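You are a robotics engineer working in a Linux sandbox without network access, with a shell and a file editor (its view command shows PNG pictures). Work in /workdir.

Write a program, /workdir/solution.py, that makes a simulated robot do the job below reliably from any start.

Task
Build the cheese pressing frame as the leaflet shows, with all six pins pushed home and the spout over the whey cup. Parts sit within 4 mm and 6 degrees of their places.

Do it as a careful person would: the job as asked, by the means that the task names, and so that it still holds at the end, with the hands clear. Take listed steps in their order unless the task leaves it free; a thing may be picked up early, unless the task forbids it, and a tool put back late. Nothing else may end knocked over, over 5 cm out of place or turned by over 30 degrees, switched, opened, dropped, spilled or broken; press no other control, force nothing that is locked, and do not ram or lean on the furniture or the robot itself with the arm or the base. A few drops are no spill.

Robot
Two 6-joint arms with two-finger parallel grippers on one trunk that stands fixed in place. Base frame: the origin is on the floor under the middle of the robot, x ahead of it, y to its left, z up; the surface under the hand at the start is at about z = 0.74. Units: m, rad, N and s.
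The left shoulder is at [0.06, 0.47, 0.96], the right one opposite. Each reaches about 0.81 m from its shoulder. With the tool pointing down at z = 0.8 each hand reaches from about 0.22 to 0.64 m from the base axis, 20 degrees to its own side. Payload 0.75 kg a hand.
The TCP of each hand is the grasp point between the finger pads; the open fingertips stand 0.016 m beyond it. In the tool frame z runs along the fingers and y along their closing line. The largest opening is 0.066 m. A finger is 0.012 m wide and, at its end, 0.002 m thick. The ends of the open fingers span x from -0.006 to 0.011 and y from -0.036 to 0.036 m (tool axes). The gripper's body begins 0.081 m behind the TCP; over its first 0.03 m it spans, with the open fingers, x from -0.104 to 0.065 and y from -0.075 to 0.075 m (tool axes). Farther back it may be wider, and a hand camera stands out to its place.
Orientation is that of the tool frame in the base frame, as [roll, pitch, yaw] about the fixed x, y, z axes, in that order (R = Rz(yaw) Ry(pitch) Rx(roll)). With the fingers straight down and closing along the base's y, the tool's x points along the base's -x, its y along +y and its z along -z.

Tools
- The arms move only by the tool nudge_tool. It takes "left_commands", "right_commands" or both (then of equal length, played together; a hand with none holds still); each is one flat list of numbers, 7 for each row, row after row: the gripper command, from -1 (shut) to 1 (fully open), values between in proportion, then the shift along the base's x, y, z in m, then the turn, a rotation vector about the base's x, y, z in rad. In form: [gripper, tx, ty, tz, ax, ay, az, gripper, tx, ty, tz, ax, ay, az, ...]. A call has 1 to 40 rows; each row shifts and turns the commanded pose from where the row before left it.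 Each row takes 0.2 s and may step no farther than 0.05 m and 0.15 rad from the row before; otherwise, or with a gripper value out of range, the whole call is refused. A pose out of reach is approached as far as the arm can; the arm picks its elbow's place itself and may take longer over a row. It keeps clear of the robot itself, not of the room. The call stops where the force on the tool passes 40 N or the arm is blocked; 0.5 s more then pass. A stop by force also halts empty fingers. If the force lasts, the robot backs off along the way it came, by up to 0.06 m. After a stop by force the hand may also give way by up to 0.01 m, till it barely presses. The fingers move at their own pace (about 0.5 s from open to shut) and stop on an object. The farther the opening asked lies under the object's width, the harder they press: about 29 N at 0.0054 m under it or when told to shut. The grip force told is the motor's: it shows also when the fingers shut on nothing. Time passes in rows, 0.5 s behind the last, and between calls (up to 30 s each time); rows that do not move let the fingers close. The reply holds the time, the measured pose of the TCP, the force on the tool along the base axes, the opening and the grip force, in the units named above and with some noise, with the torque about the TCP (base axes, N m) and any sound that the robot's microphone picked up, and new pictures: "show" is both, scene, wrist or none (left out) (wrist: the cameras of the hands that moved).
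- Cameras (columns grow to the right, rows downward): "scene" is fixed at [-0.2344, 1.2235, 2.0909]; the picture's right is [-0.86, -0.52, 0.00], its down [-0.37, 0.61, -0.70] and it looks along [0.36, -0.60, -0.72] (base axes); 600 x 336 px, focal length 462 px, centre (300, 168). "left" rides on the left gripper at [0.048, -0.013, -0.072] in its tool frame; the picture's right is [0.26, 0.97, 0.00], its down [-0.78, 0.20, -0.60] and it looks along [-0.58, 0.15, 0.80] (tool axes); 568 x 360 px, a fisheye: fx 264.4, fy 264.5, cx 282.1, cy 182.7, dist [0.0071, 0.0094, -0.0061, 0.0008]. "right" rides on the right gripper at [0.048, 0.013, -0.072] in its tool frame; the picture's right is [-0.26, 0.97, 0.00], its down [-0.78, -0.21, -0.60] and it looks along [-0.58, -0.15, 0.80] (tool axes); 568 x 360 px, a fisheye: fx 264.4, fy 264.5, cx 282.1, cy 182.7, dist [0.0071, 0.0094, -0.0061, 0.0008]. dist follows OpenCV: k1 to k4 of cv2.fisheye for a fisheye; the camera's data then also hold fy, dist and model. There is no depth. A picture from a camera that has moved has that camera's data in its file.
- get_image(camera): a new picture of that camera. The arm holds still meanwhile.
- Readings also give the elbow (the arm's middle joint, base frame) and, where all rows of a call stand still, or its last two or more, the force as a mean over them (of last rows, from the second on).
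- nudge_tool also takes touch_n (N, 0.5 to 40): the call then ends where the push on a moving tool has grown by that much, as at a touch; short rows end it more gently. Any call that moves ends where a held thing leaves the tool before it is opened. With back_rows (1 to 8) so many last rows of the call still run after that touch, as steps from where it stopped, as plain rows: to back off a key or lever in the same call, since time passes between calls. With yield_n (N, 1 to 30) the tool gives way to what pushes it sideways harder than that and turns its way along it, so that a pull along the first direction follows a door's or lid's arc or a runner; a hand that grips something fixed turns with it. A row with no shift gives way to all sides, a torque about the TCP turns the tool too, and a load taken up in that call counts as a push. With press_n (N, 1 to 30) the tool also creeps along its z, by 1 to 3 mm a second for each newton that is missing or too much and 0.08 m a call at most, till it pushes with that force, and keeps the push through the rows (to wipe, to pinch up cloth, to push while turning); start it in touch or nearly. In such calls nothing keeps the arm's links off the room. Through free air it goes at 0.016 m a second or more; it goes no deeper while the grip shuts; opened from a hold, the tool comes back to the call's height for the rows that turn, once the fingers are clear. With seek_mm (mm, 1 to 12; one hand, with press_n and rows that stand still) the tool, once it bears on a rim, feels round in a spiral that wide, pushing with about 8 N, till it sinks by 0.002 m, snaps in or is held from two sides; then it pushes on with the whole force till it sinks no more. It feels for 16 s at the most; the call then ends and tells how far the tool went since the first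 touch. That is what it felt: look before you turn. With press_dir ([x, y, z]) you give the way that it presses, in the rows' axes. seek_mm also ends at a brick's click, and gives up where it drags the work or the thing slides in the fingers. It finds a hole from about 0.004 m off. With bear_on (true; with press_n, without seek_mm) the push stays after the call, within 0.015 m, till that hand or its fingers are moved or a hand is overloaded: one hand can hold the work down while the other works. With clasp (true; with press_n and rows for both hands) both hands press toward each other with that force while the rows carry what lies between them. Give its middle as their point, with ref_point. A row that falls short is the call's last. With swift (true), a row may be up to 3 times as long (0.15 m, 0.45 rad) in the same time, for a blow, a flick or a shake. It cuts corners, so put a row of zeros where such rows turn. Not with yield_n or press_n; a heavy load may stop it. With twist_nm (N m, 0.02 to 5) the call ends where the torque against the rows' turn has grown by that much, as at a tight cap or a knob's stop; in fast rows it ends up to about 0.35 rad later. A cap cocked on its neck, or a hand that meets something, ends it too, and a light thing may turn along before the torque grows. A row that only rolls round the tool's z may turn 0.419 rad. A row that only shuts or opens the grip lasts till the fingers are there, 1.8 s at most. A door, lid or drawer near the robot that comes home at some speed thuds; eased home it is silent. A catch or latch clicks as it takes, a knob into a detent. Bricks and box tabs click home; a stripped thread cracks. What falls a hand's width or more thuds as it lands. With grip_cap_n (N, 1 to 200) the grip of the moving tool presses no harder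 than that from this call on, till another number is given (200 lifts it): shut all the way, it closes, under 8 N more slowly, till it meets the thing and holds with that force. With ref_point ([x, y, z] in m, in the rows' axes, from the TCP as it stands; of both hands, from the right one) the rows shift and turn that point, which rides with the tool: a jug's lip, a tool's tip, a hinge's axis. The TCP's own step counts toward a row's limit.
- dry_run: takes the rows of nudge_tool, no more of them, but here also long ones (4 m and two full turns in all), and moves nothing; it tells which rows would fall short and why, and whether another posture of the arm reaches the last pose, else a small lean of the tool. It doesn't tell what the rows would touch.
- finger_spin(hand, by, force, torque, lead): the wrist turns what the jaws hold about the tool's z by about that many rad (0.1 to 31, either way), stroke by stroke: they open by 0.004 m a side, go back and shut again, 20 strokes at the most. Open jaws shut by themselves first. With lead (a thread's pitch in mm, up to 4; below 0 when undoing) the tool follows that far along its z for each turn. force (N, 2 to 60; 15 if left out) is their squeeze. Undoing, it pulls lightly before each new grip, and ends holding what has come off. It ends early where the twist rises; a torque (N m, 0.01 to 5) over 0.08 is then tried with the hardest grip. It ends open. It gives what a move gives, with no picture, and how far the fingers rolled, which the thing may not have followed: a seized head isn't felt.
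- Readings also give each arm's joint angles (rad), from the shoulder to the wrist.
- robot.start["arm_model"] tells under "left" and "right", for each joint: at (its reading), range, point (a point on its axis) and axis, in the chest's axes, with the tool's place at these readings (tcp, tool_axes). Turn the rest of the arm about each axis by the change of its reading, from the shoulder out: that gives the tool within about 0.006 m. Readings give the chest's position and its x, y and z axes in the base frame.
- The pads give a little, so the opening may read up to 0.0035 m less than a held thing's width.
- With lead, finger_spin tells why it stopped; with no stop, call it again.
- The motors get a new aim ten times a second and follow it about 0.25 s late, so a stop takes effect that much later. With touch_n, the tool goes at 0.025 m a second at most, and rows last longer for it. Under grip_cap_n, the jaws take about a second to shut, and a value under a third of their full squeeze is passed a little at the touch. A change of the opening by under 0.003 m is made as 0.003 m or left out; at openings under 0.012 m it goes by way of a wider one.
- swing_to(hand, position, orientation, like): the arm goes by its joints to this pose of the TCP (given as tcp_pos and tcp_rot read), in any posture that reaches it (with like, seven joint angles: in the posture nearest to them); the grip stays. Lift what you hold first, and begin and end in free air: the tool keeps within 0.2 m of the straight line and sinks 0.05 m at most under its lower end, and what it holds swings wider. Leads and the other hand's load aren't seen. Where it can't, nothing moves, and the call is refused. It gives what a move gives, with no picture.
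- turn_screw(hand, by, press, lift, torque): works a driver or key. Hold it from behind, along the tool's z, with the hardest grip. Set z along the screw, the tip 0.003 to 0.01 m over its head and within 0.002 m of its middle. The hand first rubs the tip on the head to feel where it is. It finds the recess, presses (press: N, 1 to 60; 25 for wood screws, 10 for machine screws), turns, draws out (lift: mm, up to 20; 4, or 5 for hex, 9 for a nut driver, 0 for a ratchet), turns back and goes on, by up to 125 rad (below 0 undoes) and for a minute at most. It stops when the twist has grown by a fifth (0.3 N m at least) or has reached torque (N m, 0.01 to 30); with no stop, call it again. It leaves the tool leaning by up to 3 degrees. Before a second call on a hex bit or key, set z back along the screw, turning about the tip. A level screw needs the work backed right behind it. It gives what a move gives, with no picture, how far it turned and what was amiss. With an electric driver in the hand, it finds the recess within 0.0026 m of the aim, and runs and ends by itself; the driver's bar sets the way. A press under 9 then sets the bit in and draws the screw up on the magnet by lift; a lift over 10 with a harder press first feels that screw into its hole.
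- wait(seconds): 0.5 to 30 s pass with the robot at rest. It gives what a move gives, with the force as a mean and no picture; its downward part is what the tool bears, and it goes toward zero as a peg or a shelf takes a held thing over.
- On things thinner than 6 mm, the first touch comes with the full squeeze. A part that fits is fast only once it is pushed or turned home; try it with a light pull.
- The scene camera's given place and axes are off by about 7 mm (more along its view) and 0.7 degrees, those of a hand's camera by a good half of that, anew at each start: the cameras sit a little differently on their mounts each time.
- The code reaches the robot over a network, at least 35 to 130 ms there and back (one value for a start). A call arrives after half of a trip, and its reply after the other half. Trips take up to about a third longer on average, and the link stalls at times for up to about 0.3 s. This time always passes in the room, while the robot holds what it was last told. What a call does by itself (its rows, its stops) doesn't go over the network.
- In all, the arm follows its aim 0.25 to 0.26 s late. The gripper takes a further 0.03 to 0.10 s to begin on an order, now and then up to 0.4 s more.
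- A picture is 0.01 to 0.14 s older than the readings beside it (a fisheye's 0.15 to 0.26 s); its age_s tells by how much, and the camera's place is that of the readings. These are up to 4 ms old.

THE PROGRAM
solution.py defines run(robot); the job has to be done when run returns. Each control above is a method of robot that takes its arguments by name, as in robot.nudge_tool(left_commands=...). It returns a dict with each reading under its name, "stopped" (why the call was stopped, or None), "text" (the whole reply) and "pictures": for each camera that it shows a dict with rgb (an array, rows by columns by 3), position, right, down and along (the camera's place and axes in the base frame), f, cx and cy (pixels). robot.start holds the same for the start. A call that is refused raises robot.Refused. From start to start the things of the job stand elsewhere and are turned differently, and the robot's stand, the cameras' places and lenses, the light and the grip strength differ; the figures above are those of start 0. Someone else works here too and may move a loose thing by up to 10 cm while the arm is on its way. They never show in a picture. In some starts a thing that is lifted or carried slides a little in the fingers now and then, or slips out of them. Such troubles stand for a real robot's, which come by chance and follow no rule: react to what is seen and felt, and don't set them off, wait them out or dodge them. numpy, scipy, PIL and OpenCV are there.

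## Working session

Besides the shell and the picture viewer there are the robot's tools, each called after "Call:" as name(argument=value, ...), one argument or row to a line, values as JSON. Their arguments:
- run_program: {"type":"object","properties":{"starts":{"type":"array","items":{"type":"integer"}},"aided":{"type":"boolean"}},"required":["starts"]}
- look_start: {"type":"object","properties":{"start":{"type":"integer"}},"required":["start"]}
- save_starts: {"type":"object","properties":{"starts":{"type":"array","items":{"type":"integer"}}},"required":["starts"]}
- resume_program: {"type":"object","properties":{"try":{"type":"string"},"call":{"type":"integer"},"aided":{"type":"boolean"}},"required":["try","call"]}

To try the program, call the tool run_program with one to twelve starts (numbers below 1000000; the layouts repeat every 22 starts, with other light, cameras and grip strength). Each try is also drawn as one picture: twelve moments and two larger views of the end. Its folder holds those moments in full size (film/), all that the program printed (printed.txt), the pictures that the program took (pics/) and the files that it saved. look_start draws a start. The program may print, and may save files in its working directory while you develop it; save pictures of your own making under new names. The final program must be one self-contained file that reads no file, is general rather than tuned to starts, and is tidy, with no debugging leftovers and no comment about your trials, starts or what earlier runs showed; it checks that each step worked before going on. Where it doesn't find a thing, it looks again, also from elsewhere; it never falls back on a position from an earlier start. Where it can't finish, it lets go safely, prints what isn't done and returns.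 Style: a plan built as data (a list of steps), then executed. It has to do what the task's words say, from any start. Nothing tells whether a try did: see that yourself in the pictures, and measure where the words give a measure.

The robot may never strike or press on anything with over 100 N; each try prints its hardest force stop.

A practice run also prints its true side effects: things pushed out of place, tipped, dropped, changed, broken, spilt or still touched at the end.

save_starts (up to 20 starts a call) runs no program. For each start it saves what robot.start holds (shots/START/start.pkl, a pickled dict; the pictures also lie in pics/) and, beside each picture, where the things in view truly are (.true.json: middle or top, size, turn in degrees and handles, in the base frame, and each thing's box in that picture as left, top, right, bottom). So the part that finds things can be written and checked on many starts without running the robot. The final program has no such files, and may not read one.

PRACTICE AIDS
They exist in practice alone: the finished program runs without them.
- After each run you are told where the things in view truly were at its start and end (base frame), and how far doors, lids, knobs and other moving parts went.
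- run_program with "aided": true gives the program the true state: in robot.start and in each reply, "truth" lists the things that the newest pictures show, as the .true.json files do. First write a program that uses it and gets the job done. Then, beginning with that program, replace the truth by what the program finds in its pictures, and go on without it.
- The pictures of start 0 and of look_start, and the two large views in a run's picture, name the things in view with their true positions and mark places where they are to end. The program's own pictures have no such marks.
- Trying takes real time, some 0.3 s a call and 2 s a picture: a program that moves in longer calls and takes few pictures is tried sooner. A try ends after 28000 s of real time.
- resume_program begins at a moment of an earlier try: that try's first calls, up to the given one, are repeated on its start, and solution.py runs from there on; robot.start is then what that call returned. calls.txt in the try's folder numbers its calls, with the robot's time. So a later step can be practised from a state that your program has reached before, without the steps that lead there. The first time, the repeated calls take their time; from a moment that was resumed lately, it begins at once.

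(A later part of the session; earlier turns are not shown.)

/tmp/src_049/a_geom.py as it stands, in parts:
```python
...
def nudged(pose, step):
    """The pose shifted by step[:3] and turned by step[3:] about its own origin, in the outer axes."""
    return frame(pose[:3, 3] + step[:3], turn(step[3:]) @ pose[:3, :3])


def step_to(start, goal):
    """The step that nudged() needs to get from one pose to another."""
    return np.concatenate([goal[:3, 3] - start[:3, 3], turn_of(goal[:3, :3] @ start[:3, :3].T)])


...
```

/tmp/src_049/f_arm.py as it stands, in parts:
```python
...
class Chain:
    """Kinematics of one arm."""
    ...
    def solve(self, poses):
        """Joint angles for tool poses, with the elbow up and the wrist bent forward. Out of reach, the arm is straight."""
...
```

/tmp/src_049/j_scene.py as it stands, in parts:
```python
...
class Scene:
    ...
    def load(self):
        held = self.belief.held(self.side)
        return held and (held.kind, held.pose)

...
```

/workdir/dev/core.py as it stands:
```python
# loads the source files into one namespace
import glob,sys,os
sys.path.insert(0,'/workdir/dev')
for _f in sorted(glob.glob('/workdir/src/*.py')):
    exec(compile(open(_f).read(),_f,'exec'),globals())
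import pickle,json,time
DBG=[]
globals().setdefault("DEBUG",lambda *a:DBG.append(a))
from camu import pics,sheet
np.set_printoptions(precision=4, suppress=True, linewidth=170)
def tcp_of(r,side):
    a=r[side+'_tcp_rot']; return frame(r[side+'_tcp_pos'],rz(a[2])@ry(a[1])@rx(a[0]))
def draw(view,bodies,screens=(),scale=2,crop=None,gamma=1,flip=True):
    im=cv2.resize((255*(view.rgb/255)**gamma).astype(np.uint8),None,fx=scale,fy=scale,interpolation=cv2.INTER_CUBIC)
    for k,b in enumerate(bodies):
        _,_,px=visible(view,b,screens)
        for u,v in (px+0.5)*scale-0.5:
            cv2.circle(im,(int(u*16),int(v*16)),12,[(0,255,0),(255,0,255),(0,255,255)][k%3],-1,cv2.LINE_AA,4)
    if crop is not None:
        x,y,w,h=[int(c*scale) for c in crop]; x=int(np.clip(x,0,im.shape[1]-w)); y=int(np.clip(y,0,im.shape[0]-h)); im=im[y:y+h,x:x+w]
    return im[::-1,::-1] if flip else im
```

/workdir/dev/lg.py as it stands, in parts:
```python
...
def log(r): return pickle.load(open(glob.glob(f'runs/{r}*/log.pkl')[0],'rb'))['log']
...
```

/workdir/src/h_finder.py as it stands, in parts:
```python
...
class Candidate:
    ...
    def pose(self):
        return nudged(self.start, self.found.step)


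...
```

Call:
run_program(
  starts=[60],
)

```text
start 60: the program ran to its end; ended at 186 s after 78 calls; force stops 0; side effects: wj weight0 is still touched; picture: runs/052_start60/film.png
truly, at the start (base frame, m): tall post middle [0.621, 0.541, 0.753], turned 80.0 degrees; short post middle [0.506, 0.423, 0.753], turned 66.0 degrees; spouted dish middle [0.575, -0.033, 0.754], turned 0.0 degrees; baby cheese mould middle [0.677, -0.286, 0.77], turned 79.0 degrees; blue follower middle [0.294, 0.149, 0.755], turned 179.0 degrees; guide bar middle [0.663, 0.286, 0.749], turned 92.0 degrees; forked plunger middle [0.29, 0.566, 0.75], turned -109.0 degrees; press lever middle [0.594, 0.202, 0.751], turned -85.0 degrees; weight peg middle [0.462, -0.214, 0.78], turned -88.0 degrees; knobbed pin middle [0.294, 0.232, 0.748], turned 21.0 degrees; knobbed pin middle [0.313, 0.301, 0.748], turned -120.0 degrees; knobbed pin middle [0.464, -0.032, 0.748], turned -157.0 degrees; knobbed pin middle [0.339, -0.285, 0.748], turned 124.0 degrees; knobbed pin middle [0.473, -0.276, 0.748], turned 71.0 degrees; knobbed pin middle [0.606, -0.212, 0.748], turned -75.0 degrees; large iron weight middle [0.683, -0.104, 0.748], turned 3.0 degrees
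truly, at the end (base frame, m): tall post middle [0.621, 0.541, 0.753], turned 80.0 degrees; short post middle [0.506, 0.423, 0.753], turned 66.0 degrees; spouted dish middle [0.575, -0.033, 0.754], turned 0.0 degrees; baby cheese mould middle [0.677, -0.286, 0.77], turned 79.0 degrees; guide bar middle [0.663, 0.286, 0.749], turned 92.0 degrees; forked plunger middle [0.29, 0.566, 0.75], turned -109.0 degrees; press lever middle [0.594, 0.202, 0.751], turned -85.0 degrees; weight peg middle [0.462, -0.214, 0.78], turned -88.0 degrees; knobbed pin middle [0.464, -0.032, 0.748], turned -157.0 degrees; knobbed pin middle [0.339, -0.285, 0.748], turned 124.0 degrees; knobbed pin middle [0.473, -0.276, 0.748], turned 71.0 degrees; knobbed pin middle [0.606, -0.212, 0.748], turned -75.0 degrees; large iron weight middle [0.685, -0.105, 0.87], turned 2.0 degrees; middling iron weight middle [0.483, -0.089, 0.748], turned -104.0 degrees; small iron weight middle [0.557, -0.201, 0.748], turned 72.0 degrees; whey cup middle [0.54, 0.556, 0.756], turned 115.0 degrees
held at 64
[0.531, 1.143, 0.0, 0.763, 0.005, 0.503, -0.04] [0.6757, -0.1078, 0.7827] [11.5, 7.5, -8.4] 
[0.531, 1.131, 0.0, 0.763, 0.005, 0.515, -0.04] [0.6764, -0.1077, 0.7905] [13.0, 7.6, -7.7] 
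[0.531, 1.115, 0.0, 0.764, 0.005, 0.529, -0.04] [0.6766, -0.1078, 0.7991] [10.6, 5.5, -7.8] 
[0.531, 1.103, 0.0, 0.764, 0.005, 0.545, -0.04] [0.6763, -0.1078, 0.8055] [10.1, 5.5, -6.8] 
[0.531, 1.091, 0.0, 0.764, 0.003, 0.557, -0.04] [0.6759, -0.1079, 0.8124] [9.3, 5.4, -6.9] 
[0.531, 1.082, 0.0, 0.761, 0.003, 0.578, -0.04] [0.6755, -0.1084, 0.818] [-0.3, 1.1, -7.1] 
[0.531, 1.072, 0.0, 0.749, 0.003, 0.597, -0.04] [0.6761, -0.1082, 0.8269] [1.3, 0.6, -6.4] 
[0.531, 1.065, 0.0, 0.737, 0.003, 0.618, -0.04] [0.6768, -0.1075, 0.8355] [4.2, 2.3, -6.1] 
[0.531, 1.059, 0.0, 0.728, 0.003, 0.637, -0.038] [0.6768, -0.1078, 0.8398] [1.5, 1.7, -6.6] 
[0.531, 1.049, 0.0, 0.717, 0.003, 0.654, -0.038] [0.6771, -0.1076, 0.8491] [2.0, 1.7, -6.9] 
[0.531, 1.042, 0.0, 0.705, 0.003, 0.675, -0.038] [0.6776, -0.1074, 0.8573] [1.2, 1.0, -7.4] 
[0.531, 1.033, 0.0, 0.698, 0.003, 0.691, -0.038] [0.6773, -0.1077, 0.8643] [2.2, 1.2, -7.2] 
[0.531, 1.03, 0.0, 0.667, 0.003, 0.721, -0.038] [0.679, -0.1067, 0.876] [1.2, 1.0, -5.6] 
[0.531, 1.028, 0.0, 0.651, 0.003, 0.742, -0.038] [0.6789, -0.1069, 0.8806] [2.7, 1.6, -6.7] 
calls 78 pics 26 real 199 s, in calls 176 s;
```

```bash
cd /workdir; grep -n "stopped\|Stopped" runs/051_start60/printed.txt | head -20; cat dev/tr.sh; grep -n "take(" runs/051_start60/trace.txt | tail -3; tail -c 1500 runs/051_start60/printed.txt
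```

```text
5:large weight: the right arm was stopped: stopped in row 5 (right hand): the force on the tool passed its limit at 40 N (the readings are from after the stop); the commanded pose is now the measured one
6:large weight: the right arm was stopped: stopped in row 4 (right hand): the force on the tool passed its limit at 40 N (the readings are from after the stop); the commanded pose is now the measured one
7:large weight: the right arm was stopped: stopped in row 5 (right hand): the force on the tool passed its limit at 40 N (the readings are from after the stop); the commanded pose is now the measured one
8:large weight: the right arm was stopped: stopped in row 4 (right hand): the force on the tool passed its limit at 40 N (the readings are from after the stop); the commanded pose is now the measured one
9:large weight: the right arm was stopped: stopped in row 5 (right hand): the force on the tool passed its limit at 40 N (the readings are from after the stop); the commanded pose is now the measured one
10:large weight: the right arm was stopped: stopped in row 6 (right hand): the force on the tool passed its limit at 40 N (the readings are from after the stop); the commanded pose is now the measured one
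11:large weight: the right arm was stopped: stopped in row 5 (right hand): the force on the tool passed its limit at 40 N (the readings are from after the stop); the commanded pose is now the measured one
12:large weight: the right arm was stopped: stopped in row 5 (right hand): the force on the tool passed its limit at 40 N (the readings are from after the stop); the commanded pose is now the measured one
13:large weight: the right arm was stopped: stopped in row 4 (right hand): the force on the tool passed its limit at 40 N (the readings are from after the stop); the commanded pose is now the measured one
14:large weight: the right arm was stopped: stopped in row 5 (right hand): the force on the tool passed its limit at 40 N (the readings are from after the stop); the commanded pose is now the measured one
# tr.sh RUN [from] [to] : compact trace
awk -v a=${2:-0} -v b=${3:-99999} '$1>=a && $1<=b' /workdir/runs/$1*/trace.txt | grep -v -E "^[0-9]+ +(jaws [1-9]|bring $|fit $|enter $|poke $|/bring -> )" | sed -E 's/ -> None//; s/ +/ /g; s/\[ /[/g; s/ \]/]/g' | cut -c1-170
opped: stopped in row 6 (right hand): the force on the tool passed its limit at 40 N (the readings are from after the stop); the commanded pose is now the measured one
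large weight: the right arm was stopped: stopped in row 5 (right hand): the force on the tool passed its limit at 40 N (the readings are from after the stop); the commanded pose is now the measured one
large weight: the right arm was stopped: stopped in row 5 (right hand): the force on the tool passed its limit at 40 N (the readings are from after the stop); the commanded pose is now the measured one
large weight: the right arm was stopped: stopped in row 4 (right hand): the force on the tool passed its limit at 40 N (the readings are from after the stop); the commanded pose is now the measured one
large weight: the right arm was stopped: stopped in row 5 (right hand): the force on the tool passed its limit at 40 N (the readings are from after the stop); the commanded pose is now the measured one
HOPELESS the large weight could not be fitted
calls 1076 pics 264 real 2531 s, in calls 2359 s; shortpost@49 tallpost@78 rightsock@107 rightsock@115 leftsocke@151 cup@186 dish@217 dish@239 mould@269 mould@292 follower@320 guidebar@346 guidebar@369 rightbarp@496 leftbarpi@710 plunger@762 lever@792 pivotpin@846 pivotpin@869 pivotpin@894 plungerpi@955 plungerpi@978 peg@1014 largeweig@1042 largeweig@1057 largeweig@1059 largeweig@1061 largeweig@1063 largeweig@1065 largeweig@1067 largeweig@1069 largeweig@1071 largeweig@1073
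```

```bash
cd /workdir; cat dev/tail.py; sed -n 1,200p src/j_scene.py
```

```text
# ======== development wrapper
import pickle, time, zlib, base64, traceback, io, copy
np.set_printoptions(precision=1, suppress=True, linewidth=200)
LOG = []; CK = {}; STATE = dict(calls=0, depth=0, rt=0.0, pics=0)
def say(*a): LOG.append(dict(kind='say', call=STATE['calls'], text=' ' * STATE['depth'] + ' '.join(map(str, a))))
class Spy:
    def __init__(s, robot): s.robot = robot; s.start = robot.start; s.Refused = robot.Refused
    def __getattr__(s, name):
        f = getattr(s.robot, name)
        def g(**kw):
            t = time.time(); r = f(**kw); STATE['rt'] += time.time() - t; STATE['calls'] += 1
            e = dict(kind=name, rt=time.time() - t, call=STATE['calls'], kw=kw, r={k: v for k, v in r.items() if k not in ('pictures',) and (k != 'text' or r.get('stopped') or len(kw) > 1)})
            if name == 'get_image':
                p = dict(r['pictures'][kw['camera']]); p['rgb'] = cv2.imencode('.png', np.ascontiguousarray(p['rgb']))[1]; e['pic'] = p; STATE['pics'] += 1
            LOG.append(e); return r
        return g
def pack(shop):
    b = shop.belief
    d = dict(cov=b.cov, limbs={s: {k: v for k, v in vars(l).items() if k != 'chain'} for s, l in b.limbs.items()},
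             things=[{**vars(t), 'grip': t.grip and vars(t.grip)} for t in b.things], seen=np.packbits(b.table.seen), bare=np.packbits(b.table.bare),
             hands={s: {k: v for k, v in vars(h).items() if k not in ('robot', 'belief', 'limb')} for s, h in shop.hands.items()},
             parts={k: b.things.index(t) for k, t in shop.parts.items()}, calls=STATE['calls'], fresh=1, top=b.table.top, beyond=b.table.beyond and b.table.beyond[0].pose)
    return zlib.compress(pickle.dumps(d))
def unpack(shop, blob):
    d = pickle.loads(zlib.decompress(blob)); b = shop.belief; b.cov = d['cov']
    for s in SIDES: vars(b.limbs[s]).update(d['limbs'][s]); vars(shop.hands[s]).update({k: v for k, v in d['hands'][s].items() if k != 'play' or d.get('fresh')})
    b.things = []
    for t in d['things']:
        x = Thing(t['kind'], t['pose'], t['slot']); vars(x).update(t); x.grip = t['grip'] and Grip(**t['grip']); b.things.append(x)
    for k in ('seen', 'bare'): setattr(b.table, k, np.unpackbits(d[k])[:b.table.seen.size].reshape(b.table.seen.shape).astype(bool))
    if b.of_kind('base'): b.table.place_fixtures(b.of_kind('base')[0].pose[:3, 3]); b.table.outline(b.known()); b.table.top, b.table.beyond = (d['top'], [Body(SHAPES['neighbour'], d['beyond'])]) if d.get('top') is not None else (b.table.top, b.table.beyond)
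    shop.parts = {k: b.things[i] for k, i in d['parts'].items()}; STATE['calls'] = d['calls']
def brief(x):
    if isinstance(x, Hand): return x.side
    if isinstance(x, (Thing, Step)): return x.kind
    if isinstance(x, Mouth): return '@' + x.mate
    if isinstance(x, Hold): return f'{x.side} c{x.cost:.1f}+{x.grip.cost:.1f} w{x.grip.width*1e3:.0f} gap{x.gap*1e3:.0f} z{np.round(x.grip.tool[:3,2]*100).astype(int)} x{np.round(x.grip.tool[:3,0]*100).astype(int)} at{np.round(x.grip.tool[:3,3]*1e3).astype(int)}' + ' MK' * x.grip.makeshift
    if isinstance(x, Berth): return str(x.pose[:3, 3] * 100)
    if isinstance(x, Move): return 'NO MOVE' if x.pick is None else f'move {x.thing.kind} {x.cost:.1f}' + (' via ' + brief(x.spot) if x.spot else '')
    if isinstance(x, dict): return ' '.join(t.kind.replace(' ', '')[:6] + '-' * (not v) for t, v in x.items() if v is not None)
    if isinstance(x, (float, np.floating)): return f'{x*1e3:.1f}m' if abs(x) < 0.1 else f'{x:.2f}'
    if isinstance(x, np.ndarray): return str(x * 100) if x.shape == (3,) else ''
    if isinstance(x, (list, tuple)): return '(' + ' '.join(map(brief, x)) + ')' if isinstance(x, tuple) else ''
    return str(x)
def traced(cls, name, extra=None, pre=False):
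    f = getattr(cls, name)
    def g(self, *a, **k):
        head = name + ' ' + ' '.join(map(brief, a if name in ('take', 'put', 'next_move', 'jaws') else a[2:3] if name == 'slide' else ()))
        if pre: say(head); head = '/' + name
        STATE['depth'] += 1
        try: r = f(self, *a, **k)
        except Exception as e:
            STATE['depth'] -= 1; say(head, '!!', repr(e)[:150]); raise
        STATE['depth'] -= 1
        if pre is None and STATE['depth'] > 1: return r
        if not pre or r is not None or extra: say(head, '->', brief(r), extra(self, *a) if extra else '')
        return r
    setattr(cls, name, g)
_look = Lookout.look
def look(self, side, *a, **k):
    b = self.belief; n = [t for t in b.things if not t.lost]; before = pack(self) if KEEP_LOOKS else None; held = b.held(side); h0 = held and held.pose; t0 = b.limbs[side].tool()
    r = _look(self, side, *a, **k)
    LOG.append(dict(kind='snap', call=STATE['calls'], side=side, before=before, camera=b.camera(side), tools={s: (l.tool(), l.gap) for s, l in b.limbs.items()},
                    things=[(t.kind, b.pose(t), r.get(t), t.holder) for t in b.things if not t.lost]))
    say('look', side[0], sum(v is True for v in r.values()), *['-' + t.kind for t, v in r.items() if v is False], *([f'held:{r.get(held)}'] if held else []), *['NEW ' + t.kind for t in b.things if not t.lost and t not in n], *['LOST ' + t.kind for t in n if t.lost],
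        'dtool', step_to(t0, b.limbs[side].tool())[:3] * 1e3, *(['dheld', step_to(h0, held.pose) * [1e3, 1e3, 1e3, 57, 57, 57]] if held else []))
    return r
Lookout.look = look
_drive = Hand.drive
def drive(self, rows, ways=None):
    e = dict(kind='drive', side=self.side, q0=self.limb.joints.copy(), centre0=self.bias.copy(), aim=self.aim.copy(), n=len(rows), ways=ways)
    _drive(self, rows, ways); e.update(q1=self.limb.joints.copy(), centre1=self.bias + e['aim'] - self.aim, bias=self.bias.copy(), call=STATE['calls']); LOG.append(e)
Hand.drive = drive
def lastF(s):
    r = next(e for e in LOG[::-1] if e['kind'] == 'nudge_tool')['r']; return f"F{np.array(r[s + '_wrist_force'])}"
def err(self, goal, point=None, *a):
    t = self.limb.tool(); point = goal[:3, 3] if not isinstance(point, np.ndarray) else point
    return f"err{leverage(goal[:3, 3], point) @ step_to(goal, t) * [1e3, 1e3, 1e3, 57, 57, 57]}"
def seated(self, thing, step, *a):
    if thing.holder: return ''
    st = self.seat(step); c = thing.shape.ball[0]; d = step_to(st.pose, thing.pose)
    return f"off{(carry(thing.pose, c) - carry(st.pose, c)) * 1e3} rot{d[3:] * 57} h{self.height(thing, step) * 1e3:.1f}"
for _n in ('take', 'put', 'bring', 'survey', 'enter'): traced(Workshop, _n, pre=True)
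traced(Workshop, 'review', lambda s, h, t, st, *a: seated(s, t, st))
for _n in ('fit',): traced(Workshop, _n, pre=True)
for _n in ('next_move',): traced(Workshop, _n)
traced(Workshop, 'steady', pre=True); traced(Workshop, 'hold_up', pre=True); traced(Workshop, 'lower', pre=True); traced(Hand, 'slide'); traced(Workshop, 'poke', pre=True)
traced(Hand, 'push', lambda s, g, f: f'{np.linalg.norm(f):.1f}N ' + err(s, g))
traced(Hand, 'jaws', lambda s, *a: f'{s.limb.gap*1e3:.1f}')
for _n in ('steer', 'glide', 'travel_to'): traced(Hand, _n, err)
traced(Hand, 'escape', pre=True); traced(Hand, 'dip', pre=True)
traced(Hand, 'seek', lambda s, *a: ' '.join(l[:90] for l in LOG[-1]['r']['text'].split('\n') if 'touch' in l or 'stopped' in l))
_advance = Workshop.advance
class Until(Exception): pass
def advance(self, step):
    if UNTIL in self.parts: raise Until
    CK[STATE['calls']] = pack(self); say('==== STEP', step.name, 'call', STATE['calls']); STEPLOG.append(f"{step.name.replace(' ', '')[:9]}@{STATE['calls']}")
    try: _advance(self, step); STATE['noway'] = 0
    except Setback as e:
        say('SETBACK', e); STATE['noway'] = STATE.get('noway', 0) + 1 if 'no way' in str(e) else 0
        if STATE['noway'] >= 2: print(step.name, e); raise Until
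        raise
Workshop.advance = advance; STEPLOG = []
def run(robot):
    t0 = time.time(); spy = Spy(robot)
    if RESUME:
        pictures = dict(robot.start.get('pictures') or {})
        for s in SIDES: pictures[s] = dict(rgb=np.zeros((8, 8, 3)), f=1, cx=0, cy=0, position=[0, 0, 0], right=EX, down=EY, along=EZ)
        spy.start = {**START, 'pictures': pictures}
    LOG.append(dict(kind='start', start={k: v for k, v in spy.start.items() if k != 'pictures'}))
    shop = Workshop(spy)
    try:
        if RESUME: unpack(shop, base64.b64decode(RESUME))
        else: shop.prepare()
        try: shop.work(); CK[STATE['calls']] = pack(shop); say('==== RECHECK'); STEPLOG.append(f"recheck@{STATE['calls']}"); shop.recheck()
        except Hopeless as e: print('HOPELESS', e)
        CK[STATE['calls']] = pack(shop); shop.withdraw()
    except Until: pass
    except Exception:
        print(traceback.format_exc()[-500:])
    CK[STATE['calls']] = pack(shop)
    print(f"calls {STATE['calls']} pics {STATE['pics']} real {time.time() - t0:.0f} s, in calls {STATE['rt']:.0f} s; {' '.join(STEPLOG)}")
    pickle.dump(dict(log=LOG, ck=CK), open('log.pkl', 'wb'))
    open('trace.txt', 'w').write(''.join(f"{e['call']} {e['text']}\n" for e in LOG if e['kind'] == 'say'))
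Workshop.TRIES = 10


# ---------------------------------------------------------------- collisions and routes

def skin(shape, spacing):
    """Points about the spacing apart on the surface of a shape, its corners among them."""
    low, high = shape.bounds
    points = np.random.default_rng(0).uniform(low - 2 * MM, high + 2 * MM, (20000, 3))
    for _ in range(2):
        depth = shape.distance(points)
        slope = np.column_stack([shape.distance(points + 1e-5 * axis) - depth for axis in np.eye(3)])
        points = points - unit(slope) * depth[:, None]
    points = np.vstack([shape.skeleton, points[np.abs(shape.distance(points)) < 0.3 * MM]])
    chosen, apart = [], np.full(len(points), np.inf)
    while apart.max() > 0.75 * spacing:
        chosen.append(np.argmax(apart))
        apart = np.minimum(apart, np.linalg.norm(points - points[chosen[-1]], axis=1))
    return points[chosen]


@functools.cache
def part_skin(kind):
    return skin(SHAPES[kind], 12 * MM)


@functools.cache
def hand_skin():
    """Points on the hand with its fingers shut, the way each one moves as they open, and the room each one needs."""
    tips = [(x, sign * y, 16) for x in (-1.6, 3.2, 8.1) for y in (0.01, 2.5) for sign in (1, -1)]
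    fine, coarse, palm = skin(finger_shape(0.001), 6 * MM), skin(finger_shape(0.001), 13 * MM), skin(PALM, 22 * MM)
    fingers = np.vstack([fine[fine[:, 2] > -0.012], coarse[coarse[:, 2] <= -0.012]])
    fingers[:, 1] -= 0.5 * MM * np.sign(fingers[:, 1])
    fingers = np.vstack([np.array(tips) * MM, fingers])
    points = np.vstack([fingers, palm])
    opening = np.concatenate([np.sign(fingers[:, 1]) / 2, np.zeros(len(palm))])[:, None] * EY
    return points, opening, np.interp(-points[:, 2], [-0.012, 0.04, 0.08, 0.2], np.array([0.8, 3, 6, 12]) * MM)


def arm_bodies(belief, side):
    """One arm and its hand, as obstacles."""
    limb = belief.limbs[side]
    _, elbow, wrist = limb.chain.links(limb.joints + limb.offsets)
    links = Shape(20)
    links.tube(limb.chain.shoulder / MM, elbow[0] / MM, 60)
    links.tube(elbow[0] / MM, wrist[0] / MM, 48)
    return [Body(links, np.eye(4))] + belief.hand_bodies(side)


class Scene:
    """The obstacles for one arm, as the belief has them now. Alone, it counts on the other arm making way if that can."""

    FAR = 30 * MM

    def __init__(self, belief, side, without=(), alone=False, ghosts=()):
        self.belief, self.side, self.limb = belief, side, belief.limbs[side]
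        self.things = {thing: Body(thing.shape, belief.pose(thing)) for thing in belief.things
                       if not thing.lost and thing.holder != side and thing not in without}
        self.fixtures = [*belief.table.fixtures, *belief.table.beyond, *ghosts, Body(SHAPES["robot"], frame(self.limb.chain.shoulder))]
        self.other = [] if alone and belief.held(other_side(side)) in (None, *without) else arm_bodies(belief, other_side(side))

    def distances(self, points, bodies):
        """For rows of points the distance of each to the nearest body, if that is near."""
        flat = np.ascontiguousarray(points.reshape(-1, 3).T)
        best, low, high = np.full(flat.shape[1], 1.0), flat.min(1), flat.max(1)
        for body in bodies:
            middle = carry(body.pose, body.shape.ball[0])
            half = np.abs(body.pose[:3, :3]) @ (body.shape.bounds[1] - body.shape.ball[0]) + 2.5 * self.FAR
            if (middle + half > low).all() and (middle - half < high).all():
                near = np.flatnonzero((np.abs(flat - middle[:, None]) < half[:, None]).all(0))
                own = body.pose[:3, :3].T @ (flat[:, near] - body.pose[:3, 3:])
                best[near] = np.minimum(best[near], body.shape.distance(own.T))
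        return best.reshape(points.shape[:-1])

    def room(self, joints, gap, load=None):
        """The room to spare, up to FAR, at true joint angles: from the table, and from everything else.

        The load is a kind of part and its pose in the tool's frame.
        """
        tools, elbows, wrists = self.limb.chain.links(joints)
        points, opening, needs = hand_skin()
        hand = points + opening * np.reshape(gap, (-1, 1, 1))
        hand = hand @ tools[:, :3, :3].transpose(0, 2, 1) + tools[:, None, :3, 3]
        fore = wrists[:, None] + np.linspace(0, 1, 8)[:, None] * (elbows - wrists)[:, None]
        bodies = list(self.things.values())
        points, needs = np.concatenate([hand, fore], 1), np.concatenate([needs, np.full(8, 55 * MM)])
        table = (points[..., 2] - TABLE - needs).min(1)
        rest = (self.distances(points, bodies + self.fixtures) - needs).min(1)
        if self.other:
            rest = np.minimum(rest, (self.distances(points[:, ::-2], self.other) - needs[::-2]).min(1) - 15 * MM)
        if load:
            poses = tools @ load[1]
            points = part_skin(load[0]) @ poses[:, :3, :3].transpose(0, 2, 1) + poses[:, None, :3, 3]
            rest = np.minimum(rest, self.distances(points, bodies + self.fixtures + self.other).min(1))
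            table = np.minimum(table, points[..., 2].min(1) - TABLE)
        return np.minimum(table, self.FAR), np.minimum(rest, self.FAR)

    def load(self):
        held = self.belief.held(self.side)
        return held and (held.kind, held.pose)

    def way_out(self, gap):
        """The pose to which the hand gets most freely by a short straight move, or None. Half of the ways lie between the jaws."""
        tool = self.limb.tool()
        ways = self.belief.rng.normal(0.6 * (EZ - tool[:3, 2]), 1, (160, 3))
        ways[::2] -= np.outer(ways[::2] @ tool[:3, 1], tool[:3, 1])
        poses = np.array([[shifted(tool, length * MM * way) for length in (5, 12, 22, 35, 50)] for way in unit(ways)])
        strain, joints = strains(self.limb, poses)
        room = np.minimum(*self.room(joints.reshape(-1, 6), gap, self.load())).reshape(strain.shape)
        merit = np.where(np.isfinite(strain[:, 1:]).all(1), room.clip(max=3 * MM).sum(1) + 0.2 * room[:, -1], -np.inf)
        return poses[merit.argmax(), -1] if np.isfinite(merit.max()) else None

    def route(self, goal, gap):
        """Waypoints (true joint angles) of a free way from where the arm is to the goal, or None.

        Edges between drawn nodes are checked as the search comes upon them, and cost the more the tighter they are.
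        """
        chain, rng, held, load = self.limb.chain, self.belief.rng, self.belief.held(self.side), self.load()
        ends = np.array([self.limb.joints + self.limb.offsets, goal])
        tools = chain.links(ends)[0]
        end_room = np.minimum(*self.room(ends, gap, load))

        def toll(joints):
            poses, room = chain.links(joints)[0], np.minimum(*self.room(joints, gap, load))
            wanted = np.min([np.linalg.norm(poses[:, :3, 3] - tool[:3, 3], axis=1) / 4 + 0.025 * np.abs(joints - end).max(1)
                             + there - 2 * MM for tool, end, there in zip(tools, ends, end_room)], axis=0).clip(max=22 * MM)
            tipped = (poses @ held.pose)[:, 2, 2] < 0.6 if held and held.kind in ("cup", "dish", "mould") else False
            return np.where((room < np.minimum(wanted, 4 * MM)) | tipped, np.inf, 0.003 * (np.maximum(wanted - room, 0) / MM) ** 2)

        def detour(joints, wide):
            """A node near these joint angles that is clear of everything, if there is one."""
            pose = chain.pose(joints)
            poses = np.repeat(pose[None], 24, 0)
            inward = unit((chain.shoulder - pose[:3, 3]) * (1, 1, 0))
            shifts = rng.uniform(0, wide, (24, 1)) * EZ + rng.uniform(0, wide, (24, 1)) ** 2 / wide * inward + rng.normal(0, wide / 8, (24, 3))
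            poses[:, :3, 3] += shifts
            drawn = chain.solve(poses)
            drawn[:, 3:] = np.where(rng.random((24, 1)) < 0.5, joints[3:], drawn[:, 3:])
            costs = np.linalg.norm(shifts, axis=1) + 0.03 * chain.strain(drawn) + toll(drawn) + 10 * (self.FAR - np.minimum(*self.room(drawn, gap, load)))
            return drawn[np.argsort(costs)[:min(np.isfinite(costs).sum(), 1)]]

        def ways_out(end, tool):
            """Nodes to which the hand gets from an end most freely, and some high above it."""
            shifts = np.vstack([0.05 * EZ, 0.12 * EZ, -0.06 * tool[:3, 2], 0.07 * unit(rng.normal(0.9 * EZ, 1, (24, 3)))])
            drawn = chain.solve(np.array([shifted(tool, shift) for shift in shifts]))
            lines = end + np.array([0.15, 0.3, 0.5, 0.75, 1])[:, None, None] * (drawn - end)
            costs = toll(lines.reshape(-1, 6)).reshape(5, -1).sum(0) + 0.01 * chain.strain(drawn) + 0.02 * (np.arange(len(drawn)) > 2)
            return np.vstack([drawn[np.argsort(costs)[:3]], end + np.outer([0.3, 0.55], [0, -1, 0, 0, 0.5, 0])])

        raised = np.vstack([ways_out(end, tool) for end, tool in zip(ends, tools)])
        nodes, tolls, best = np.vstack([ends, raised[np.isfinite(chain.strain(raised) + toll(raised))]]), {}, None
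        for turn_count in range(240):
            lengths = np.linalg.norm((nodes[:, None] - nodes) * (0.5, 0.5, 0.4, 0.15, 0.2, 0.12), axis=2)
            costs = lengths + 0.03 + 0.02 * turn_count * lengths ** 2
            for (i, j), paid in tolls.items():
                costs[i, j] = costs[j, i] = lengths[i, j] + 0.03 + paid
            previous = dijkstra(costs, indices=1, return_predecessors=True)[1]
            if previous[0] < 0:
                nodes = np.vstack([nodes, detour(nodes[rng.integers(len(nodes), size=2)].mean(0), 0.3)])
                continue
            path = [0]
            while path[-1] != 1:
                path.append(previous[path[-1]])
            edges = [tuple(sorted(edge)) for edge in zip(path, path[1:])]
            unknown = [edge for edge in edges if edge not in tolls]
            if not unknown:
                best = nodes[path]
                if sum(tolls[edge] for edge in edges) < 0.02 + 0.005 * turn_count:
                    break
            i, j = max(unknown, key=lengths.__getitem__) if unknown else max(edges, key=tolls.get)
            line = np.linspace(nodes[i], nodes[j], int(lengths[i, j] / 0.014) + 2)
            paid = toll(line)
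            tolls[i, j] = paid.max()
            if paid.max() > 0.02 and (np.isfinite(paid.max()) or turn_count % 4 == 3):
                nodes = np.vstack([nodes, detour(line[rng.choice(np.flatnonzero(paid == paid.max()))], 0.12 + 0.002 * turn_count)])
        return best
```

```bash
cd /workdir; cat > /tmp/a.py <<'E'
import pickle, numpy as np
np.set_printoptions(precision=3, suppress=True, linewidth=200)
L = pickle.load(open('runs/051_start60/log.pkl','rb'))['log']
for e in L:
    if e['kind']=='nudge_tool' and 1050<=e['call']<=1060:
        r=e['r']; rows=np.array(e['kw'].get('right_commands',[])).reshape(-1,7)
        print(e['call'], len(rows), r['right_joint angles'], r['right_tcp_pos'], r['right_wrist_force'], r['right_moment'], (r['stopped'] or '')[:20])
        if r['stopped']: print(rows[:7,1:]*1e3); print(r['text'][:600] if e['call']==1057 else '')
E
python /tmp/a.py
```

```text
1050 4 [0.517, 1.131, 0.0, 0.848, 0.145, 0.421, -0.223] [0.6689, -0.1103, 0.7677] [-11.1, -7.1, 2.5] [0.15, -0.16, -0.05] 
1051 3 [0.517, 1.169, 0.0, 0.789, 0.14, 0.442, -0.218] [0.6735, -0.1077, 0.7624] [-12.4, -7.1, 3.7] [0.1, -0.12, -0.07] 
1052 3 [0.517, 1.199, 0.0, 0.74, 0.134, 0.461, -0.211] [0.6769, -0.1057, 0.7587] [-12.8, -7.6, 3.1] [0.11, -0.12, -0.05] 
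1053 3 [0.517, 1.201, 0.0, 0.74, 0.136, 0.456, -0.213] [0.6772, -0.1053, 0.7587] [0.1, 0.6, 1.6] [-0.11, 0.19, 0.05] 
1054 7 [0.517, 1.141, 0.0, 0.785, 0.141, 0.475, -0.218] [0.6743, -0.1064, 0.779] [12.7, 7.5, -7.7] [0.08, -0.11, -0.05] 
1056 15 [0.572, 1.138, 0.0, 0.777, 0.145, 0.557, -0.229] [0.6434, -0.0752, 0.7753] [4.9, 2.7, -2.7] [-0.05, 0.15, 0.03] stopped in row 5 (ri
[[ -1.697  10.926  20.086  11.673 -17.981  19.566]
 [ -5.158  10.069  18.307   5.054  -7.9    20.913]
 [ -7.094  11.808  22.227   6.207  -9.58   25.733]
 [ -9.246  12.948  25.498   7.208 -11.006  30.018]
 [-11.461  13.389  27.903   7.983 -12.109  33.513]
 [-13.522  13.11   29.283   8.474 -12.84   35.986]
 [-15.19   12.176  29.553   8.643 -13.167  37.245]]

1057 3 [0.56, 1.138, 0.0, 0.777, 0.143, 0.555, -0.227] [0.6489, -0.0836, 0.7751] [-2.4, -3.3, -1.3] [-0.03, 0.14, -0.04] 
1058 15 [0.567, 1.136, 0.0, 0.778, 0.157, 0.595, -0.244] [0.6395, -0.0803, 0.7711] [-2.2, -0.8, -1.2] [-0.08, 0.16, 0.0] stopped in row 4 (ri
[[  8.735   3.109  46.784  31.104 -46.533   0.368]
 [ -4.23    5.95   16.366   4.45   -5.2    14.81 ]
 [ -5.682   6.836  19.697   5.402  -6.273  18.111]
 [ -7.283   7.359  22.512   6.236  -7.207  21.112]
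 [ -8.942   7.476  24.651   6.903  -7.962  23.662]
 [-10.53    7.186  25.992   7.363  -8.508  25.622]
 [-11.896   6.535  26.469   7.588  -8.824  26.868]]

1059 3 [0.562, 1.136, 0.0, 0.778, 0.157, 0.595, -0.244] [0.6413, -0.0832, 0.7711] [-2.0, -1.0, -1.1] [-0.04, 0.16, 0.02] 
1060 15 [0.592, 1.134, 0.0, 0.77, 0.162, 0.653, -0.248] [0.6227, -0.0681, 0.769] [-0.6, -0.5, -1.2] [-0.04, 0.19, 0.02] stopped in row 5 (ri
[[  4.87    8.744  45.242  30.824 -44.39    9.946]
 [ -4.583   6.324  14.696   4.024  -4.368  14.267]
 [ -5.987   7.28   17.59    4.845  -5.217  17.259]
 [ -7.505   7.913  20.092   5.574  -5.955  19.977]
 [ -9.065   8.175  22.077   6.176  -6.552  22.303]
 [-10.566   8.053  23.447   6.621  -6.986  24.13 ]
 [-11.892   7.572  24.137   6.887  -7.243  25.37 ]]
```

```bash
cd /workdir/dev; cat > /tmp/a.py <<'E'
import sys; sys.path.insert(0,'/workdir/dev')
from lg import *
import pickle, numpy as np
np.set_printoptions(precision=3, suppress=True, linewidth=200)
L = pickle.load(open('/workdir/runs/051_start60/log.pkl','rb'))['log']
ch=Chain('right',np.array([0,0,.96]))
prev=None
for e in L:
    if e['kind']=='drive' and e['call']==1054: aim=e['aim']; print('aim',aim)
    if e['kind']=='nudge_tool' and e['call']==1056:
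        rows=np.array(e['kw']['right_commands']).reshape(-1,7)[:,1:]
        p=ch.pose(aim)
        for r in rows:
            p=nudged(p,r); print(ch.solve(p)[0], p[:3,3])
        print(e['r']['text'])
E
python /tmp/a.py; bash tr.sh 051_start60 1040 1058
```

```text
aim [ 0.515  1.099  0.76   0.129  0.484 -0.206]
[ 0.528  1.078  0.742  0.137  0.502 -0.216] [ 0.683 -0.091  0.84 ]
[ 0.542  1.052  0.737  0.143  0.525 -0.224] [ 0.678 -0.081  0.858]
[ 0.559  1.02   0.731  0.149  0.552 -0.233] [ 0.671 -0.069  0.88 ]
[ 0.579  0.983  0.724  0.156  0.584 -0.243] [ 0.662 -0.056  0.906]
[ 0.6    0.942  0.717  0.164  0.62  -0.254] [ 0.65  -0.043  0.934]
[ 0.623  0.899  0.709  0.172  0.657 -0.266] [ 0.637 -0.03   0.963]
[ 0.646  0.856  0.7    0.181  0.694 -0.278] [ 0.622 -0.018  0.992]
[ 0.669  0.813  0.692  0.189  0.731 -0.29 ] [ 0.605 -0.007  1.021]
[ 0.69   0.773  0.685  0.197  0.767 -0.301] [0.589 0.002 1.048]
[ 0.71   0.737  0.678  0.204  0.799 -0.312] [0.573 0.009 1.072]
[ 0.727  0.705  0.672  0.21   0.826 -0.32 ] [0.559 0.015 1.093]
[ 0.741  0.679  0.667  0.215  0.849 -0.328] [0.546 0.018 1.11 ]
[ 0.752  0.659  0.664  0.219  0.867 -0.333] [0.537 0.021 1.122]
[ 0.752  0.659  0.664  0.219  0.867 -0.333] [0.537 0.021 1.122]
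[ 0.752  0.659  0.664  0.219  0.867 -0.333] [0.537 0.021 1.122]
clock: 2287.4
left_tcp_pos: [0.2813, 0.4965, 1.0255]
left_tcp_rot: [-3.108, 0.016, -3.102]
left_wrist_force: [-0.5, -0.5, -0.1]
left_moment: [0.0, 0.01, 0.01]
left_finger_gap: 0.0656
left_grip_force: 0.0
left_joint angles: [-0.15, -0.454, 0.0, 2.128, 0.035, 1.457, -0.113]
left_elbow: [-0.0172, 0.4579, 1.256]
right_tcp_pos: [0.6434, -0.0752, 0.7753]
right_tcp_rot: [-3.135, 0.679, -2.436]
right_wrist_force: [4.9, 2.7, -2.7]
right_moment: [-0.05, 0.15, 0.03]
right_finger_gap: 0.0531
right_grip_force: 23.8
right_joint angles: [0.572, 1.138, 0.0, 0.777, 0.145, 0.557, -0.229]
right_elbow: [0.3099, -0.3089, 1.032]
right joints allow a turn about the tool's z of: [3.316, -2.793]
chest position: [-0.0001, 0.0, 0.9599]
chest axes: [[1.0, 0.0001, -0.0001], [-0.0001, 1.0, 0.0], [0.0001, 0.0, 1.0]]
stops so far: 2, the hardest at 40 N
stopped in row 5 (right hand): the force on the tool passed its limit at 40 N (the readings are from after the stop); the commanded pose is now the measured one
1041 glide err[-0.3 -0.8 7.6 0.4 -0.4 -0.2]
1042 look r 9 -pin dtool [-0.7 0.3 0.6]
1042 review -> True off[-0.3 -1.5 -0.] rot[1.9 -1. -0.] h0.1
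1042 ==== STEP large weight call 1042
1042 next_move large weight -> move large weight 1.8 
1042 take large weight right c1.1+0.7 w54 gap66 z[0 68 -73] x[0 -73 -68] at[0 -6 20]
1044 travel_to err[-0.9 2.2 0.5 -0.3 -0.2 0.3]
1046 look r 1 dtool [0.3 -0.5 0.3]
1048 glide err[-0.3 1.7 -0. 0.3 -0.1 0.4]
1049 look r 1 dtool [0.2 -0.1 -0.4]
1050 glide err[-0.8 0.2 0. -0.1 0.3 -0.4]
1051 steer err[-0.3 0. -0.2 -0.1 0.2 -0.3]
1052 steer err[0.3 0.1 -0.1 -0.1 0.2 -0.3]
1053 jaws 0.0m 53.1
1054 glide err[-3.1 -1.1 -4.5 -0. 0.4 0.2]
1055 look r 1 held:True dtool [0. 0. -0.1] dheld [-0.1 -0.1 -0.1 0.1 -0.3 -0.1]
1056 travel_to !! Setback('the right arm was stopped: stopped in row 5 (right hand): the force on the tool passed its limit at 40 N (the readings are from after the sto
1056 /bring !! Setback('the right arm was stopped: stopped in row 5 (right hand): the force on the tool passed its limit at 40 N (the readings are from after the sto
1056 /fit !! Setback('the right arm was stopped: stopped in row 5 (right hand): the force on the tool passed its limit at 40 N (the readings are from after the sto
1056 SETBACK the right arm was stopped: stopped in row 5 (right hand): the force on the tool passed its limit at 40 N (the readings are from after the stop); the commande
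1057 jaws 0.0m 53.1
1057 ==== STEP large weight call 1057
1057 next_move large weight -> move large weight 0.0 
1058 travel_to !! Setback('the right arm was stopped: stopped in row 4 (right hand): the force on the tool passed its limit at 40 N (the readings are from after the sto
1058 /bring !! Setback('the right arm was stopped: stopped in row 4 (right hand): the force on the tool passed its limit at 40 N (the readings are from after the sto
1058 /fit !! Setback('the right arm was stopped: stopped in row 4 (right hand): the force on the tool passed its limit at 40 N (the readings are from after the sto
1058 SETBACK the right arm was stopped: stopped in row 4 (right hand): the force on the tool passed its limit at 40 N (the readings are from after the stop); the commande
```

```bash
cd /workdir; cat > solution.py <<'E'
import numpy as np
def run(robot):
    def go(rows, tag):
        r = robot.nudge_tool(right_commands=[float(v) for row in rows for v in (-1, *row)])
        print(tag, r['clock'], r['right_joint angles'], r['right_tcp_pos'], r['right_wrist_force'], (r['stopped'] or '')[:40])
        return r
    rows = np.array([[-1.697,10.926,20.086,11.673,-17.981,19.566],[-5.158,10.069,18.307,5.054,-7.9,20.913],[-7.094,11.808,22.227,6.207,-9.58,25.733],[-9.246,12.948,25.498,7.208,-11.006,30.018],[-11.461,13.389,27.903,7.983,-12.109,33.513],[-13.522,13.11,29.283,8.474,-12.84,35.986],[-15.19,12.176,29.553,8.643,-13.167,37.245]]) * 1e-3
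    go([np.zeros(6)], 'start')
    r = go(rows, 'fast')
    if r['stopped']:
        for v in (4, 8, 12, 16, 24):
            r = go([[0, 0, v * 1e-3, 0, 0, 0]] * (48 // v), f'up{v}')
            go([[0, 0, -0.008, 0, 0, 0]] * max(1, int((r['right_tcp_pos'][2] - 0.775) / 0.008)), 'down')
E
```

```text
(no output)
```

Call:
resume_program(
  try="052_start60",
  call=64,
)

```text
start 60: the program ran to its end; ended at 191 s after 12 calls; force stops 1, the hardest at 40 N; side effects: wj weight0 is still touched; picture: runs/053_start60/film.png
truly, at the start (base frame, m): tall post middle [0.621, 0.541, 0.753], turned 80.0 degrees; short post middle [0.506, 0.423, 0.753], turned 66.0 degrees; spouted dish middle [0.575, -0.033, 0.754], turned 0.0 degrees; baby cheese mould middle [0.677, -0.286, 0.77], turned 79.0 degrees; blue follower middle [0.294, 0.149, 0.755], turned 179.0 degrees; guide bar middle [0.663, 0.286, 0.749], turned 92.0 degrees; forked plunger middle [0.29, 0.566, 0.75], turned -109.0 degrees; press lever middle [0.594, 0.202, 0.751], turned -85.0 degrees; weight peg middle [0.462, -0.214, 0.78], turned -88.0 degrees; knobbed pin middle [0.294, 0.232, 0.748], turned 21.0 degrees; knobbed pin middle [0.313, 0.301, 0.748], turned -120.0 degrees; knobbed pin middle [0.464, -0.032, 0.748], turned -157.0 degrees; knobbed pin middle [0.339, -0.285, 0.748], turned 124.0 degrees; knobbed pin middle [0.473, -0.276, 0.748], turned 71.0 degrees; knobbed pin middle [0.606, -0.212, 0.748], turned -75.0 degrees; large iron weight middle [0.683, -0.104, 0.748], turned 3.0 degrees
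truly, at the end (base frame, m): tall post middle [0.621, 0.541, 0.753], turned 80.0 degrees; short post middle [0.506, 0.423, 0.753], turned 66.0 degrees; spouted dish middle [0.575, -0.033, 0.754], turned 0.0 degrees; blue follower middle [0.294, 0.149, 0.755], turned 179.0 degrees; guide bar middle [0.663, 0.286, 0.749], turned 92.0 degrees; forked plunger middle [0.29, 0.566, 0.75], turned -109.0 degrees; press lever middle [0.594, 0.202, 0.751], turned -85.0 degrees; weight peg middle [0.462, -0.214, 0.78], turned -88.0 degrees; knobbed pin middle [0.294, 0.232, 0.748], turned 21.0 degrees; knobbed pin middle [0.313, 0.301, 0.748], turned -120.0 degrees; knobbed pin middle [0.464, -0.032, 0.748], turned -157.0 degrees; knobbed pin middle [0.339, -0.285, 0.748], turned 124.0 degrees; knobbed pin middle [0.473, -0.276, 0.748], turned 71.0 degrees; knobbed pin middle [0.606, -0.212, 0.748], turned -75.0 degrees; large iron weight middle [0.657, -0.082, 0.809], turned 6.0 degrees; middling iron weight middle [0.483, -0.089, 0.748], turned -104.0 degrees
start 172.9 [0.531, 1.155, 0.0, 0.763, 0.005, 0.487, -0.04] [0.6761, -0.1075, 0.7764] [15.3, 9.1, -8.3] 
fast 174.4 [0.576, 1.154, 0.0, 0.756, 0.026, 0.56, -0.066] [0.6502, -0.0828, 0.7707] [2.9, 2.0, -1.4] stopped in row 5 (right hand): the force
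up4 177.4 [0.574, 1.105, 0.0, 0.763, 0.023, 0.637, -0.063] [0.6463, -0.087, 0.7932] [3.5, 2.1, -7.0] 
down 178.4 [0.574, 1.105, 0.0, 0.766, 0.023, 0.609, -0.063] [0.6497, -0.0848, 0.7953] [8.7, 6.0, -3.9] 
up8 180.2 [0.574, 1.065, 0.0, 0.738, 0.021, 0.707, -0.061] [0.6469, -0.0867, 0.823] [2.1, 1.8, -7.7] 
down 181.7 [0.574, 1.073, 0.0, 0.759, 0.021, 0.627, -0.061] [0.6525, -0.0829, 0.818] [1.5, 1.4, 1.4] 
up12 183.1 [0.576, 1.059, 0.0, 0.723, 0.019, 0.73, -0.058] [0.6479, -0.0859, 0.8314] [2.8, 1.4, -8.0] 
down 185.1 [0.576, 1.086, 0.0, 0.764, 0.021, 0.609, -0.058] [0.652, -0.083, 0.8092] [3.2, 1.0, -0.4] 
up16 186.3 [0.576, 1.07, 0.0, 0.731, 0.019, 0.709, -0.058] [0.6472, -0.0858, 0.8221] [2.2, 1.4, -7.0] 
down 187.9 [0.576, 1.072, 0.0, 0.761, 0.021, 0.627, -0.059] [0.6524, -0.0826, 0.8187] [0.9, 1.2, 1.0] 
up24 188.9 [0.576, 1.07, 0.0, 0.737, 0.019, 0.721, -0.058] [0.6447, -0.0878, 0.818] [9.2, 4.9, -10.9] 
down 190.5 [0.576, 1.072, 0.0, 0.754, 0.021, 0.644, -0.059] [0.6514, -0.0831, 0.8198] [4.3, 3.0, -1.4]
```

```bash
cd /workdir; cat > /tmp/x.py <<'E'
def run(robot):
    ch = Chain('right', np.array([0, 0, .96]))
    def go(rows, tag):
        r = robot.nudge_tool(right_commands=[float(v) for row in rows for v in (-1, *row)])
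        print(tag, r['clock'], r['right_joint angles'][1:4:2], r['right_tcp_pos'][2], r['right_wrist_force'], (r['stopped'] or '')[:20])
        return r
    r = go([np.zeros(6)], 'start')
    q = np.delete(r['right_joint angles'], 2)
    def rows(q, dq, n):
        return [step_to(ch.pose(q + dq * k / n), ch.pose(q + dq * (k + 1) / n)) for k in range(n)]
    dq = np.array([0, -0.15, 0, 0, 0, 0]); q = q + [0, -.04, -.02, 0, 0, 0]
    for n in (30, 20, 15, 10, 7, 5):
        r = go(rows(q, dq, n), f'up{0.15/n:.4f}')
        if r['stopped']: break
        go([np.zeros(6)] * 3, ' wait')
        go(rows(q + dq, -dq, 10), ' down')
E
cat src/a_geom.py src/f_arm.py /tmp/x.py > solution.py
```

```text
(no output)
```

Call:
resume_program(
  try="052_start60",
  call=64,
)

```text
start 60: the program ran to its end; ended at 176 s after 2 calls; force stops 1, the hardest at 40 N; side effects: wj weight0 is still touched; picture: runs/054_start60/film.png
truly, at the start (base frame, m): tall post middle [0.621, 0.541, 0.753], turned 80.0 degrees; short post middle [0.506, 0.423, 0.753], turned 66.0 degrees; spouted dish middle [0.575, -0.033, 0.754], turned 0.0 degrees; baby cheese mould middle [0.677, -0.286, 0.77], turned 79.0 degrees; blue follower middle [0.294, 0.149, 0.755], turned 179.0 degrees; guide bar middle [0.663, 0.286, 0.749], turned 92.0 degrees; forked plunger middle [0.29, 0.566, 0.75], turned -109.0 degrees; press lever middle [0.594, 0.202, 0.751], turned -85.0 degrees; weight peg middle [0.462, -0.214, 0.78], turned -88.0 degrees; knobbed pin middle [0.294, 0.232, 0.748], turned 21.0 degrees; knobbed pin middle [0.313, 0.301, 0.748], turned -120.0 degrees; knobbed pin middle [0.464, -0.032, 0.748], turned -157.0 degrees; knobbed pin middle [0.339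, -0.285, 0.748], turned 124.0 degrees; knobbed pin middle [0.473, -0.276, 0.748], turned 71.0 degrees; knobbed pin middle [0.606, -0.212, 0.748], turned -75.0 degrees; large iron weight middle [0.683, -0.104, 0.748], turned 3.0 degrees
truly, at the end (base frame, m): tall post middle [0.621, 0.541, 0.753], turned 80.0 degrees; short post middle [0.506, 0.423, 0.753], turned 66.0 degrees; spouted dish middle [0.575, -0.033, 0.754], turned 0.0 degrees; blue follower middle [0.294, 0.149, 0.755], turned 179.0 degrees; guide bar middle [0.663, 0.286, 0.749], turned 92.0 degrees; forked plunger middle [0.29, 0.566, 0.75], turned -109.0 degrees; press lever middle [0.594, 0.202, 0.751], turned -85.0 degrees; weight peg middle [0.462, -0.214, 0.78], turned -88.0 degrees; knobbed pin middle [0.294, 0.232, 0.748], turned 21.0 degrees; knobbed pin middle [0.313, 0.301, 0.748], turned -120.0 degrees; knobbed pin middle [0.464, -0.032, 0.748], turned -157.0 degrees; knobbed pin middle [0.339, -0.285, 0.748], turned 124.0 degrees; large iron weight middle [0.681, -0.107, 0.766], turned 2.0 degrees; middling iron weight middle [0.483, -0.089, 0.748], turned -104.0 degrees; small iron weight middle [0.557, -0.201, 0.748], turned 72.0 degrees; whey cup middle [0.54, 0.556, 0.756], turned 115.0 degrees
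start 172.9 [1.155, 0.763] 0.7761 [14.0, 7.5, -8.7] 
up0.0050 175.9 [1.152, 0.764] 0.7763 [-4.6, -2.4, -0.5] stopped in row 13 (r
```

```bash
cd /workdir; cat > /tmp/x.py <<'E'
def run(robot):
    ch = Chain('right', np.array([0, 0, .96]))
    def go(rows, tag):
        r = robot.nudge_tool(right_commands=[float(v) for row in rows for v in (-1, *row)])
        print(tag, r['clock'], r['right_joint angles'], r['right_tcp_pos'][2], r['right_wrist_force'], r['right_moment'], (r['stopped'] or '')[:20])
        return r
    r = go([np.zeros(6)], 'start')
    q = np.delete(r['right_joint angles'], 2)
    def rows(q, dq, n):
        return [step_to(ch.pose(q + dq * k / n), ch.pose(q + dq * (k + 1) / n)) for k in range(n)]
    dq = np.array([0, -0.015, 0, 0, 0, 0]); q = q + [0, -.04, -.02, 0, 0, 0]
    for n in range(9):
        r = go(rows(q, dq, 3), f'up'); q = q + dq
        if r['stopped']: break
E
cat src/a_geom.py src/f_arm.py /tmp/x.py > solution.py
```

```text
(no output)
```

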